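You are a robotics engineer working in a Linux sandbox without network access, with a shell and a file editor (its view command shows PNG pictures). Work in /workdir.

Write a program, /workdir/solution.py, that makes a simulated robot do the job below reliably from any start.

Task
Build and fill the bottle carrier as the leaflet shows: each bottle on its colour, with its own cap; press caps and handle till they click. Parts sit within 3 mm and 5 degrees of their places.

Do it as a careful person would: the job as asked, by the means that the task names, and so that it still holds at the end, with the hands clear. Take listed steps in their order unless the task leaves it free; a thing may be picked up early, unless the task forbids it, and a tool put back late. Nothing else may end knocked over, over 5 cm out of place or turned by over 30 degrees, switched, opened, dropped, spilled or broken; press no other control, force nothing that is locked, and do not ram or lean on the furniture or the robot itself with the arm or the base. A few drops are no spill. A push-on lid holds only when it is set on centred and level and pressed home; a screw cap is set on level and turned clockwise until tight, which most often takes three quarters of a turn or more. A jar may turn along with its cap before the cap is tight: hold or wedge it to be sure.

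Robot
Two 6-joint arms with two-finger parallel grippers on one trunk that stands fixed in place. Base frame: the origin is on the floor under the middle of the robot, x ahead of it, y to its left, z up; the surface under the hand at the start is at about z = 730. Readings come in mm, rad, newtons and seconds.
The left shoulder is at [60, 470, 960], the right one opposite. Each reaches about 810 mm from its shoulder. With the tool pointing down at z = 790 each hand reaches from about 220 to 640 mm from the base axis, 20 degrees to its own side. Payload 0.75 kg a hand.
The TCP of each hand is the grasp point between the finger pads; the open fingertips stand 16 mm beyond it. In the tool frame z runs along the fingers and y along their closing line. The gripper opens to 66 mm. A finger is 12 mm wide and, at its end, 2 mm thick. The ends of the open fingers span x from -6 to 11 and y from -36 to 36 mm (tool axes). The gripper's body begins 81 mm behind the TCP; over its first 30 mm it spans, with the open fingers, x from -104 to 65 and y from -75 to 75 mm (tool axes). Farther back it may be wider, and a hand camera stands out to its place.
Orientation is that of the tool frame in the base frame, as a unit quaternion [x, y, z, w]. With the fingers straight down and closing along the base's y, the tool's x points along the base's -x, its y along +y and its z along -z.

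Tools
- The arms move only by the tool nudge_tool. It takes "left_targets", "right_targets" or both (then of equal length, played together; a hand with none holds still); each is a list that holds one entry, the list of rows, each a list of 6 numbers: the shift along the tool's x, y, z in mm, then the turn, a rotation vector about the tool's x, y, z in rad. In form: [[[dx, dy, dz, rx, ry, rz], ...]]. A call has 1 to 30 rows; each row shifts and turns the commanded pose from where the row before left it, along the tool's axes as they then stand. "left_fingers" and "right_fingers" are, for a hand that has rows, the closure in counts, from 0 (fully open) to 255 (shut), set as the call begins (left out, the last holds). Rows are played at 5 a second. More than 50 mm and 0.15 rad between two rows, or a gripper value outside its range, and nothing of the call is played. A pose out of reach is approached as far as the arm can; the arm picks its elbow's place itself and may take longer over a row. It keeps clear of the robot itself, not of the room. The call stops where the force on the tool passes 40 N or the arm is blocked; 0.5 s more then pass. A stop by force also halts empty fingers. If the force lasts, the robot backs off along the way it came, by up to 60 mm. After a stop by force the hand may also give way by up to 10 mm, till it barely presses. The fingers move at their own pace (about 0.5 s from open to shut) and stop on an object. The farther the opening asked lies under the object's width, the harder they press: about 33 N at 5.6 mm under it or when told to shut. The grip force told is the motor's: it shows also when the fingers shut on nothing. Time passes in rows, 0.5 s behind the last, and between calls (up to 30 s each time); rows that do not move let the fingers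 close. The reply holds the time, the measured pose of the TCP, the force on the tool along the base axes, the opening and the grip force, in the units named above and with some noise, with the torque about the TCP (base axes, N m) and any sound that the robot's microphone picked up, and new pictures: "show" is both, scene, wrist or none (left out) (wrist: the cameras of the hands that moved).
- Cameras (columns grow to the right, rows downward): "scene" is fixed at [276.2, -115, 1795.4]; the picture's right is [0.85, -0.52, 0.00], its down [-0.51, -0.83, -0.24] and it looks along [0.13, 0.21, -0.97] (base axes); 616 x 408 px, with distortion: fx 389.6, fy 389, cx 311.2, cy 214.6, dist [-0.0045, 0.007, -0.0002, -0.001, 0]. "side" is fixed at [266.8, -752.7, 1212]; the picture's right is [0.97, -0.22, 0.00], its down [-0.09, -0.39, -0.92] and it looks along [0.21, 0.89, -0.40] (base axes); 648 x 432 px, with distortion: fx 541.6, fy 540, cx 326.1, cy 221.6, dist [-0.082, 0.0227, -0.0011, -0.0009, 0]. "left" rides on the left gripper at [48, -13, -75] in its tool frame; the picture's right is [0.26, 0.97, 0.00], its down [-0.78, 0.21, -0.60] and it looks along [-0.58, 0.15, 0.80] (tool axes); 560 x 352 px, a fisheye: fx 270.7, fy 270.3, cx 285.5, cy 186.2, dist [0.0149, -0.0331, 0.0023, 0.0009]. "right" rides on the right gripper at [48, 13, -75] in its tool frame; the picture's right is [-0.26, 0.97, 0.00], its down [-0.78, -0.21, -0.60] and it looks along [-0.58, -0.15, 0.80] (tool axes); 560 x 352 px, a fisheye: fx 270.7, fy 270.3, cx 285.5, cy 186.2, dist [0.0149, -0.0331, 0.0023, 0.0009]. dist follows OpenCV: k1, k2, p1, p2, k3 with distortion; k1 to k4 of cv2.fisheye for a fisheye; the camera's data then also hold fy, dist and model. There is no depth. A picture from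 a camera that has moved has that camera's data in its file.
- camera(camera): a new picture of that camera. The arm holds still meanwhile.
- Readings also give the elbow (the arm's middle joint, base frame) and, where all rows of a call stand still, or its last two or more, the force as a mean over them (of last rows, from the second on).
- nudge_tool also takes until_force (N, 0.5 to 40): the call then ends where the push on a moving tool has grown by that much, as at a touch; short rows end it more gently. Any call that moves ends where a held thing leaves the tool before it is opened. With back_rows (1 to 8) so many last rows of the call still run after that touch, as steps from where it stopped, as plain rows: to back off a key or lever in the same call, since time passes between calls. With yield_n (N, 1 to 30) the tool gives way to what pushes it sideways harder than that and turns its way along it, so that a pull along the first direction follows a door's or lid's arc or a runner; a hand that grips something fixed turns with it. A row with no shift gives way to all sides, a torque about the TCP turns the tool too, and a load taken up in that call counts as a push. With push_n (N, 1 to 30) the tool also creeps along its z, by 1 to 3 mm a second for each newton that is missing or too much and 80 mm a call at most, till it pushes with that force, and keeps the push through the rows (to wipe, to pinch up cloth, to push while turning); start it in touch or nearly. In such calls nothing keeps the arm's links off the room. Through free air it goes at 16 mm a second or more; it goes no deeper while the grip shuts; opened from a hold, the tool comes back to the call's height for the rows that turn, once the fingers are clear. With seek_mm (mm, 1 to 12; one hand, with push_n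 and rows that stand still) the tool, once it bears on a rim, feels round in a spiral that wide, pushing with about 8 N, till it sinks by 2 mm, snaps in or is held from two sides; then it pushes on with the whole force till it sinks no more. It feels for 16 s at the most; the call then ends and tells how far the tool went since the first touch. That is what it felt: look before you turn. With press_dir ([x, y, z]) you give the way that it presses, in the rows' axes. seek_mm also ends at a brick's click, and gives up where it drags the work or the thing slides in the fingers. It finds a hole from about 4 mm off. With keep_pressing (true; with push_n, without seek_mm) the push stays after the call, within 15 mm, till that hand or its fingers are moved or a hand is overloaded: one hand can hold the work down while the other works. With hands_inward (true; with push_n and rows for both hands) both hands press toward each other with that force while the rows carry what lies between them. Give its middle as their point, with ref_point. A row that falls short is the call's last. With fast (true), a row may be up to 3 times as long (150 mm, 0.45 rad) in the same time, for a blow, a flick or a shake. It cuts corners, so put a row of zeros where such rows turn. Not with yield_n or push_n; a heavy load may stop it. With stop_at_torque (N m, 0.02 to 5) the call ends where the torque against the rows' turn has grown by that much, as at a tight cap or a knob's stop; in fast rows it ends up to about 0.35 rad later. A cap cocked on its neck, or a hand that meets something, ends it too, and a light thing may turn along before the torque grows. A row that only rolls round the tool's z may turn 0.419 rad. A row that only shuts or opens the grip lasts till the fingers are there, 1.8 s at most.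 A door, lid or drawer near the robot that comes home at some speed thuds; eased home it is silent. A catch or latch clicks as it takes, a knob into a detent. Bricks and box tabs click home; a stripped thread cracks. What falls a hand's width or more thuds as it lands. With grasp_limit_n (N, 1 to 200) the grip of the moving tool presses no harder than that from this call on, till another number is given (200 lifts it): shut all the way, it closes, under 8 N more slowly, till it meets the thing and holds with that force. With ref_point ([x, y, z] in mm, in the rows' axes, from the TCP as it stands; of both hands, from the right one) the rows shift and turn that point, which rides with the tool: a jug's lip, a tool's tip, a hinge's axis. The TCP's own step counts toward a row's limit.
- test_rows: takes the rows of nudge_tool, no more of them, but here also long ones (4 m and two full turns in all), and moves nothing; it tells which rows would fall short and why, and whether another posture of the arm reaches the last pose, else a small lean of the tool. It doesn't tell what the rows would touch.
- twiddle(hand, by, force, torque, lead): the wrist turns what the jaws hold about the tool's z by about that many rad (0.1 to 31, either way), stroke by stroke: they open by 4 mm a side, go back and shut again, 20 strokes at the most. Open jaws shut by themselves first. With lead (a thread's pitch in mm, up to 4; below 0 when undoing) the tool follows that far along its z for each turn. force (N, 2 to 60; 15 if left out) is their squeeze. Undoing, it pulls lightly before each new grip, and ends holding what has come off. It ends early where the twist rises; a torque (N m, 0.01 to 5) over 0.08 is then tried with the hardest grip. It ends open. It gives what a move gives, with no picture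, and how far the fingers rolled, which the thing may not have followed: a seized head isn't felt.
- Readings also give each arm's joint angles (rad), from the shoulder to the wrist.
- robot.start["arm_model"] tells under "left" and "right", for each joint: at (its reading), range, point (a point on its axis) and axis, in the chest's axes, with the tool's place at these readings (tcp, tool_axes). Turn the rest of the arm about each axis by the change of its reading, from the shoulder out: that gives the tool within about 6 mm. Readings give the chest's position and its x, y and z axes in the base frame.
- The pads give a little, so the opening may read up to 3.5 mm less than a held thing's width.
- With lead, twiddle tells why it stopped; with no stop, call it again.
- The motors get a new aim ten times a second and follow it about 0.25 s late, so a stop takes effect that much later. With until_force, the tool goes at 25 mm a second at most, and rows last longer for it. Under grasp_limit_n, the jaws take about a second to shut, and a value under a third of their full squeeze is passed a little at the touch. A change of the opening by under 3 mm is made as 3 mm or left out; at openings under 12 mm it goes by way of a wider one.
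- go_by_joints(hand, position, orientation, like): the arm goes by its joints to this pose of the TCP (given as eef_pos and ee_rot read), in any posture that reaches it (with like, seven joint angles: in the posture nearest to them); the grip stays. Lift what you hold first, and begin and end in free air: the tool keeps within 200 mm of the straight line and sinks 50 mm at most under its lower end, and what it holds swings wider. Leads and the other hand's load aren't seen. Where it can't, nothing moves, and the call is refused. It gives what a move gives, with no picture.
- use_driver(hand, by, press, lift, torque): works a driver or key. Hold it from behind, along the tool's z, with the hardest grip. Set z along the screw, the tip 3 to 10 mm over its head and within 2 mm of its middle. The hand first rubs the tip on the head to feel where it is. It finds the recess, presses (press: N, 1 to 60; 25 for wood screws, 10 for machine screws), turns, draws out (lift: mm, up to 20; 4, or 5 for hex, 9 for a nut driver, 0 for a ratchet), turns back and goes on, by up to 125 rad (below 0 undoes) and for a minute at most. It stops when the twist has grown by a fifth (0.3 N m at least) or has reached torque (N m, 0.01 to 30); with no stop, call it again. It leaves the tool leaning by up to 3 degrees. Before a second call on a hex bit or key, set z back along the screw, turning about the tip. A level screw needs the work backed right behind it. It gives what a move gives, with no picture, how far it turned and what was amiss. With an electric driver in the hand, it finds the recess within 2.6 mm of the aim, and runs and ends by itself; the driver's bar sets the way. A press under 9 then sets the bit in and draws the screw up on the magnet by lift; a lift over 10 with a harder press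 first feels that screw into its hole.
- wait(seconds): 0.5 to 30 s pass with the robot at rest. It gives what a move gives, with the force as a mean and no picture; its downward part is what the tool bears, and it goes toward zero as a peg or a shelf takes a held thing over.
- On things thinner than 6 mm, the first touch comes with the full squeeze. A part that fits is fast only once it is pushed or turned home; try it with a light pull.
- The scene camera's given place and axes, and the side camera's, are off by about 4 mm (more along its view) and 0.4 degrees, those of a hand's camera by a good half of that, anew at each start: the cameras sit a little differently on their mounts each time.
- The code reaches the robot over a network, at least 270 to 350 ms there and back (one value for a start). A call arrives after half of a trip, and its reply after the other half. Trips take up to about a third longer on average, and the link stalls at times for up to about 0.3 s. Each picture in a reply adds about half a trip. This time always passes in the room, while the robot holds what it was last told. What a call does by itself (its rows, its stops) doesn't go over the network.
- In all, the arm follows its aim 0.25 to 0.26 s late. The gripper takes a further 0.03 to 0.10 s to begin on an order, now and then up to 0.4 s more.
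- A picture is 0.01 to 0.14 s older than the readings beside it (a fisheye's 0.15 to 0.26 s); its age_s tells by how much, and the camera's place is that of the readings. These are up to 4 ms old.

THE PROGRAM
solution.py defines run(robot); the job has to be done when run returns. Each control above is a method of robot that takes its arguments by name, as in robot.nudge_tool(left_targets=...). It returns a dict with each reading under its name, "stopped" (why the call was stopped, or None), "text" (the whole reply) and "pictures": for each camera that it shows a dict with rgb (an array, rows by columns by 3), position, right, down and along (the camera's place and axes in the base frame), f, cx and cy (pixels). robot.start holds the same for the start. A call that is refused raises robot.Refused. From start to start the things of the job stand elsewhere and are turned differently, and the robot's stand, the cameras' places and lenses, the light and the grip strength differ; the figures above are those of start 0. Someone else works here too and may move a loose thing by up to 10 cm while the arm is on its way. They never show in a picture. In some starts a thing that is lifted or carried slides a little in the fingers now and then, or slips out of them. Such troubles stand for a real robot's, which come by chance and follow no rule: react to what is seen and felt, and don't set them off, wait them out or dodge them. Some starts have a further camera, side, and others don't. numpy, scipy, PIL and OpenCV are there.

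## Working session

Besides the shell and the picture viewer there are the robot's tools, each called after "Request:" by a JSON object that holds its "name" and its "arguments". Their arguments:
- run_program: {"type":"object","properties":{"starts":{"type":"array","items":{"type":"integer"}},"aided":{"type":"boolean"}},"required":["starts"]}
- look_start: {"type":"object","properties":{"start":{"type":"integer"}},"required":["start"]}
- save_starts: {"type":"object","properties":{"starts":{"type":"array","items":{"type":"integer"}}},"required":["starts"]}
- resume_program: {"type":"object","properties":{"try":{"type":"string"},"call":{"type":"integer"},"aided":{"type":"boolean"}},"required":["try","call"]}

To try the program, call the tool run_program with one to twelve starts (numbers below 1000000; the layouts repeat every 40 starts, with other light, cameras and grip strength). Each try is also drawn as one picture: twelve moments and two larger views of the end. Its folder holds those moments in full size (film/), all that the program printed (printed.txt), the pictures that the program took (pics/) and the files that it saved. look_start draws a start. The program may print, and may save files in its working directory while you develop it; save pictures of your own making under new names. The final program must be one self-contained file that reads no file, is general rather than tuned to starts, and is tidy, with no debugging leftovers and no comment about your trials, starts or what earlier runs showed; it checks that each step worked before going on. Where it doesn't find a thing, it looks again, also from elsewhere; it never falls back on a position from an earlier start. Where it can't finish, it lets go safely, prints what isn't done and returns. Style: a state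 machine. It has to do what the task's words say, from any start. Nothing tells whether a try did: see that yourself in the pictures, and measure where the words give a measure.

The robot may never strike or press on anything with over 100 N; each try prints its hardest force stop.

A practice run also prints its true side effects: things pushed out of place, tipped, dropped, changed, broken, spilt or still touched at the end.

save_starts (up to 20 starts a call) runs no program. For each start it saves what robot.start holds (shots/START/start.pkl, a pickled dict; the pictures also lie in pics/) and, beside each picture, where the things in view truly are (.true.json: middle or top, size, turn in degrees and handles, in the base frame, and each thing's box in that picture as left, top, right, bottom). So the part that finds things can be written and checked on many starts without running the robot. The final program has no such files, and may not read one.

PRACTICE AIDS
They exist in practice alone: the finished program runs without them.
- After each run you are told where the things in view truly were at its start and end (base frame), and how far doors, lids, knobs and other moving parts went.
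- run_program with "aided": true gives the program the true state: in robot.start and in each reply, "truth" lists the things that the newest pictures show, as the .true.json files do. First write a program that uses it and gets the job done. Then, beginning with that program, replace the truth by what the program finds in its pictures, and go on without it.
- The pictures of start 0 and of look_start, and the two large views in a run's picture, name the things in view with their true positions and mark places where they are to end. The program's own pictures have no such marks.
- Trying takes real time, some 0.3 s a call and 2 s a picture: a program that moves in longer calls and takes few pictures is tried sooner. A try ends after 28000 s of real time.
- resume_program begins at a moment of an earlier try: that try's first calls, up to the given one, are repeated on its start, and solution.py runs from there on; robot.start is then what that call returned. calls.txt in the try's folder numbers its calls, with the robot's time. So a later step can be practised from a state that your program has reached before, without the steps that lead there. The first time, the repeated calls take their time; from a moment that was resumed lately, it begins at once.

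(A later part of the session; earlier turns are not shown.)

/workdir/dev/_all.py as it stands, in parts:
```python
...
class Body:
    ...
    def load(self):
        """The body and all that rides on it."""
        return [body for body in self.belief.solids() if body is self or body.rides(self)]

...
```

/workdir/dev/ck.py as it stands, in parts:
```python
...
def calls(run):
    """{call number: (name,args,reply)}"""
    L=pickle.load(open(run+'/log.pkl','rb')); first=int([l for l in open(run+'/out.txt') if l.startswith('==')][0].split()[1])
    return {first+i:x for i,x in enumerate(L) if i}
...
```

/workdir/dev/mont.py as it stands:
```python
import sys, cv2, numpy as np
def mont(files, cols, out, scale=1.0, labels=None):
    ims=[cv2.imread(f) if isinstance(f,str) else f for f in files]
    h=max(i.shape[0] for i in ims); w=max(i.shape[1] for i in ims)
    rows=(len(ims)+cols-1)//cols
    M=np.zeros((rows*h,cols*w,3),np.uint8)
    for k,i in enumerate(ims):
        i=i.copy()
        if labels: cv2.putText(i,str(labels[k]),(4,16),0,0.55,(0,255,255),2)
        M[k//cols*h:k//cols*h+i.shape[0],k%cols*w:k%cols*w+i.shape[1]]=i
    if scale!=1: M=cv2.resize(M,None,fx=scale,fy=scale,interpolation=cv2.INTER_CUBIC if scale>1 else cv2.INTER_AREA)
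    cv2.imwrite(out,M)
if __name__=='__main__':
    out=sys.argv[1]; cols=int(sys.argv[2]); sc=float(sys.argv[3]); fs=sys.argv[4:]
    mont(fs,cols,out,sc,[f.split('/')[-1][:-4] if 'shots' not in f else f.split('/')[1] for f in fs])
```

```bash
cd /workdir/dev; cat ck.py; cat lib.py | head -60; python - <<'E'
import pickle
S=pickle.load(open('set.pkl','rb'))
for k,s in enumerate(S): print(k,s[0][-2:],s[2],s[3],s[4],s[5],s[6])
E
```

```text
"""load a checkpoint offline"""
from lib import *
import __main__
def ckload(path):
    st=pickle.load(open(os.path.dirname(path)+'/start.pkl','rb'))
    class Rb: start=st; Refused=KeyError
    import lib
    class U(pickle.Unpickler):
        def persistent_load(s,i): return Rb if i=='robot' else getattr(lib,i[6:])
    return U(open(path,'rb')).load()[0]
def calls(run):
    """{call number: (name,args,reply)}"""
    L=pickle.load(open(run+'/log.pkl','rb')); first=int([l for l in open(run+'/out.txt') if l.startswith('==')][0].split()[1])
    return {first+i:x for i,x in enumerate(L) if i}
def pic_view(job,C,n,mounts={}):
    name=C[n][1]['camera']; a=getattr(job,name); p=C[n][2]['pictures'][name]; st=job.robot.start
    m=inv(shift(*a.shoulder)@a.reading(st))@camera_pose(st['pictures'][name])
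    a.linkage.angles=a.linkage.solve(shift(*-a.shoulder)@camera_pose(p)@inv(m))
    return View(p,a.camera)
def fresh(j):
    """today's shapes for an old checkpoint"""
    n=Job(j.robot)
    for a,b in zip(j.belief.bodies,n.belief.bodies):
        if 'hand' in a.name.split(): a.shape=gripper_shape(round(getattr(j,a.name.split()[0]).width*2)/2)
        else: a.shape=b.shape
    return j

SKIP=('belief','robot','seat','holds','picks','rim','eye','limbs','span','scene','hear','shape','origin')
def renew(old):
    job=Job(old.robot); m={id(a):b for a,b in zip(old.belief.bodies,job.belief.bodies)}; m.update({id(a):b for a,b in zip(old.arms,job.arms)})
    job.belief.cov=old.belief.cov
    for a,b in [*zip(old.belief.bodies,job.belief.bodies),*zip(old.arms,job.arms),(old,job)]:
        for k,v in vars(a).items():
            if k in SKIP or (a is old and isinstance(v,list)) or (k=='opening' and not isinstance(b,Arm)): continue
            setattr(b,k,m.get(id(v),v))
    for a in job.arms: a.hand.shape=gripper_shape(round(a.width*2)/2)
    return job
import glob, pickle, json, sys, os
sys.path.insert(0,'/workdir/dev')
exec(compile(''.join(open(f).read() for f in sorted(glob.glob('/workdir/src/*.py'))),'/workdir/dev/_all.py','exec'))
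open('/workdir/dev/_all.py','w').write(''.join(open(f).read() for f in sorted(glob.glob('/workdir/src/*.py'))))
from mont import mont
np.set_printoptions(suppress=True,precision=2,linewidth=200)
def draw(view,bodies,sc=2,crop=None):
    im=cv2.resize(np.clip(view.image,0,255).astype(np.uint8)[...,::-1],None,fx=sc,fy=sc,interpolation=cv2.INTER_CUBIC)
    for b in bodies:
        if not(b.known and b.shape): continue
        s=Sighting(view,b)
        if len(s.points):
            for u in (s.pixels(s.points)+.5)*sc-.5: cv2.circle(im,tuple(np.round(u*16).astype(int)),13,(255,255,0),-1,cv2.LINE_AA,4)
    if crop: im=im[int(crop[1]*sc):int(crop[3]*sc),int(crop[0]*sc):int(crop[2]*sc)]
    return im
def desc(M): return np.r_[M[:3,3],heading(M[:3,0]),slant(M)].round(1)
0 23 142 short divider [ 373. -188.  745.] 91 336
1 23 145 short divider [ 373. -188.  745.] 91 460
2 23 169 short divider [ 373. -188.  745.] 91 442
3 23 171 short divider [ 373. -188.  745.] 91 464
4 23 197 short divider [ 373. -188.  745.] 91 447
5 23 204 short divider [ 373. -188.  745.] 91 444
6 23 211 short divider [ 373. -188.  745.] 91 446
7 24 114 short divider [ 506. -146.  763.] 74 321
8 24 118 short divider [ 506. -146.  763.] 74 311
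9 25 270 purple bottle [475.  88. 755.] 90 223
10 25 272 purple bottle [475.  88. 755.] 90 337
11 25 274 purple bottle [475.  88. 755.] 90 221
12 25 277 purple bottle [475.  88. 755.] 90 401
13 25 279 purple bottle [475.  88. 755.] 90 220
14 25 284 purple bottle [475.  88. 755.] 90 367
15 25 286 purple bottle [475.  88. 755.] 90 214
16 25 290 purple bottle [475.  88. 755.] 90 213
17 25 294 purple bottle [475.  88. 755.] 90 390
18 25 298 purple bottle [475.  88. 755.] 90 213
19 25 300 purple bottle [475.  88. 755.] 90 211
20 25 396 yellow bottle [535. 109. 755.] 90 218
21 25 400 yellow bottle [535. 109. 755.] 90 369
22 25 404 yellow bottle [535. 109. 755.] 90 219
23 25 408 yellow bottle [535. 109. 755.] 90 351
24 25 410 yellow bottle [535. 109. 755.] 90 219
25 25 412 yellow bottle [535. 109. 755.] 90 216
26 26 122 short divider [ 525. -108.  766.] 0 329
27 26 124 short divider [ 525. -108.  766.] 0 332
28 26 135 short divider [ 525. -108.  766.] 0 414
29 26 146 short divider [ 525. -108.  766.] 0 284
30 26 157 short divider [ 525. -108.  766.] 0 330
31 26 164 short divider [ 525. -108.  766.] 0 436
32 26 169 short divider [ 525. -108.  766.] 0 437
33 26 174 short divider [ 525. -108.  766.] 0 263
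34 26 199 short divider [ 525. -108.  766.] 0 291
35 26 201 short divider [ 525. -108.  766.] 0 343
36 26 205 short divider [ 525. -108.  766.] 0 402
37 26 209 short divider [ 525. -108.  766.] 0 327
38 26 212 short divider [ 525. -108.  766.] 0 370
39 26 229 short divider [ 525. -108.  766.] 0 309
40 26 231 short divider [ 525. -108.  766.] 0 314
41 26 237 short divider [ 525. -108.  766.] 0 388
42 26 239 short divider [ 525. -108.  766.] 0 401
43 26 248 short divider [ 525. -108.  766.] 0 434
44 26 255 short divider [ 525. -108.  766.] 0 478
45 27 96 long divider [436. -96. 763.] 46 328
46 28 278 orange bottle [380. 165. 754.] 90 316
47 28 280 orange bottle [380. 165. 754.] 90 313
48 28 282 orange bottle [380. 165. 754.] 90 214
49 28 290 orange bottle [380. 165. 754.] 90 360
50 28 292 orange bottle [380. 165. 754.] 90 211
51 28 297 orange bottle [380. 165. 754.] 90 335
52 28 299 orange bottle [380. 165. 754.] 90 371
53 28 303 orange bottle [380. 165. 754.] 90 394
54 28 307 orange bottle [380. 165. 754.] 90 213
55 28 309 orange bottle [380. 165. 754.] 90 211
56 28 409 red bottle [502.  17. 755.] 90 384
57 28 415 red bottle [502.  17. 755.] 90 211
58 28 419 red bottle [502.  17. 755.] 90 356
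59 28 423 red bottle [502.  17. 755.] 90 370
60 28 425 red bottle [502.  17. 755.] 90 209
61 28 427 red bottle [502.  17. 755.] 90 209
62 28 566 orange cap [334. 160. 738.] 0 338
63 29 119 short divider [ 418. -120.  742.] 109 336
64 29 122 short divider [ 418. -120.  742.] 109 401
65 29 124 short divider [ 418. -120.  742.] 109 420
66 29 127 short divider [ 418. -120.  742.] 109 344
67 29 131 short divider [ 418. -120.  742.] 109 309
68 29 140 short divider [ 418. -120.  742.] 109 340
69 29 153 short divider [ 418. -120.  742.] 109 340
70 29 164 short divider [ 418. -120.  742.] 109 340
71 30 94 long divider [452. -42. 732.] 90 333
72 30 122 long divider [452. -42. 732.] 90 400
73 30 124 long divider [452. -42. 732.] 90 410
74 30 126 long divider [452. -42. 732.] 90 425
75 30 134 long divider [452. -42. 732.] 90 372
76 30 136 long divider [452. -42. 732.] 90 324
77 30 138 long divider [452. -42. 732.] 90 419
78 30 146 long divider [452. -42. 732.] 90 446
79 30 179 long divider [452. -42. 732.] 90 479
```

```bash
cd /workdir/dev; export OMP_NUM_THREADS=1; python - <<'E'
from ck import *
S=pickle.load(open('set.pkl','rb')); fs=[]
for k in (0,7,26,45,63,71):
    run,n0,n,name,c,tilt,d=S[k]
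    C=calls(run); p=C[n][2]['pictures'][C[n][1]['camera']]
    cv2.imwrite(f'/tmp/k{k}.png',p['rgb'][...,::-1]); fs.append(f'/tmp/k{k}.png')
print(fs)
E
python mont.py /tmp/m.png 3 1 /tmp/k0.png /tmp/k7.png /tmp/k26.png /tmp/k45.png /tmp/k63.png /tmp/k71.png
```

```text
['/tmp/k0.png', '/tmp/k7.png', '/tmp/k26.png', '/tmp/k45.png', '/tmp/k63.png', '/tmp/k71.png']
```

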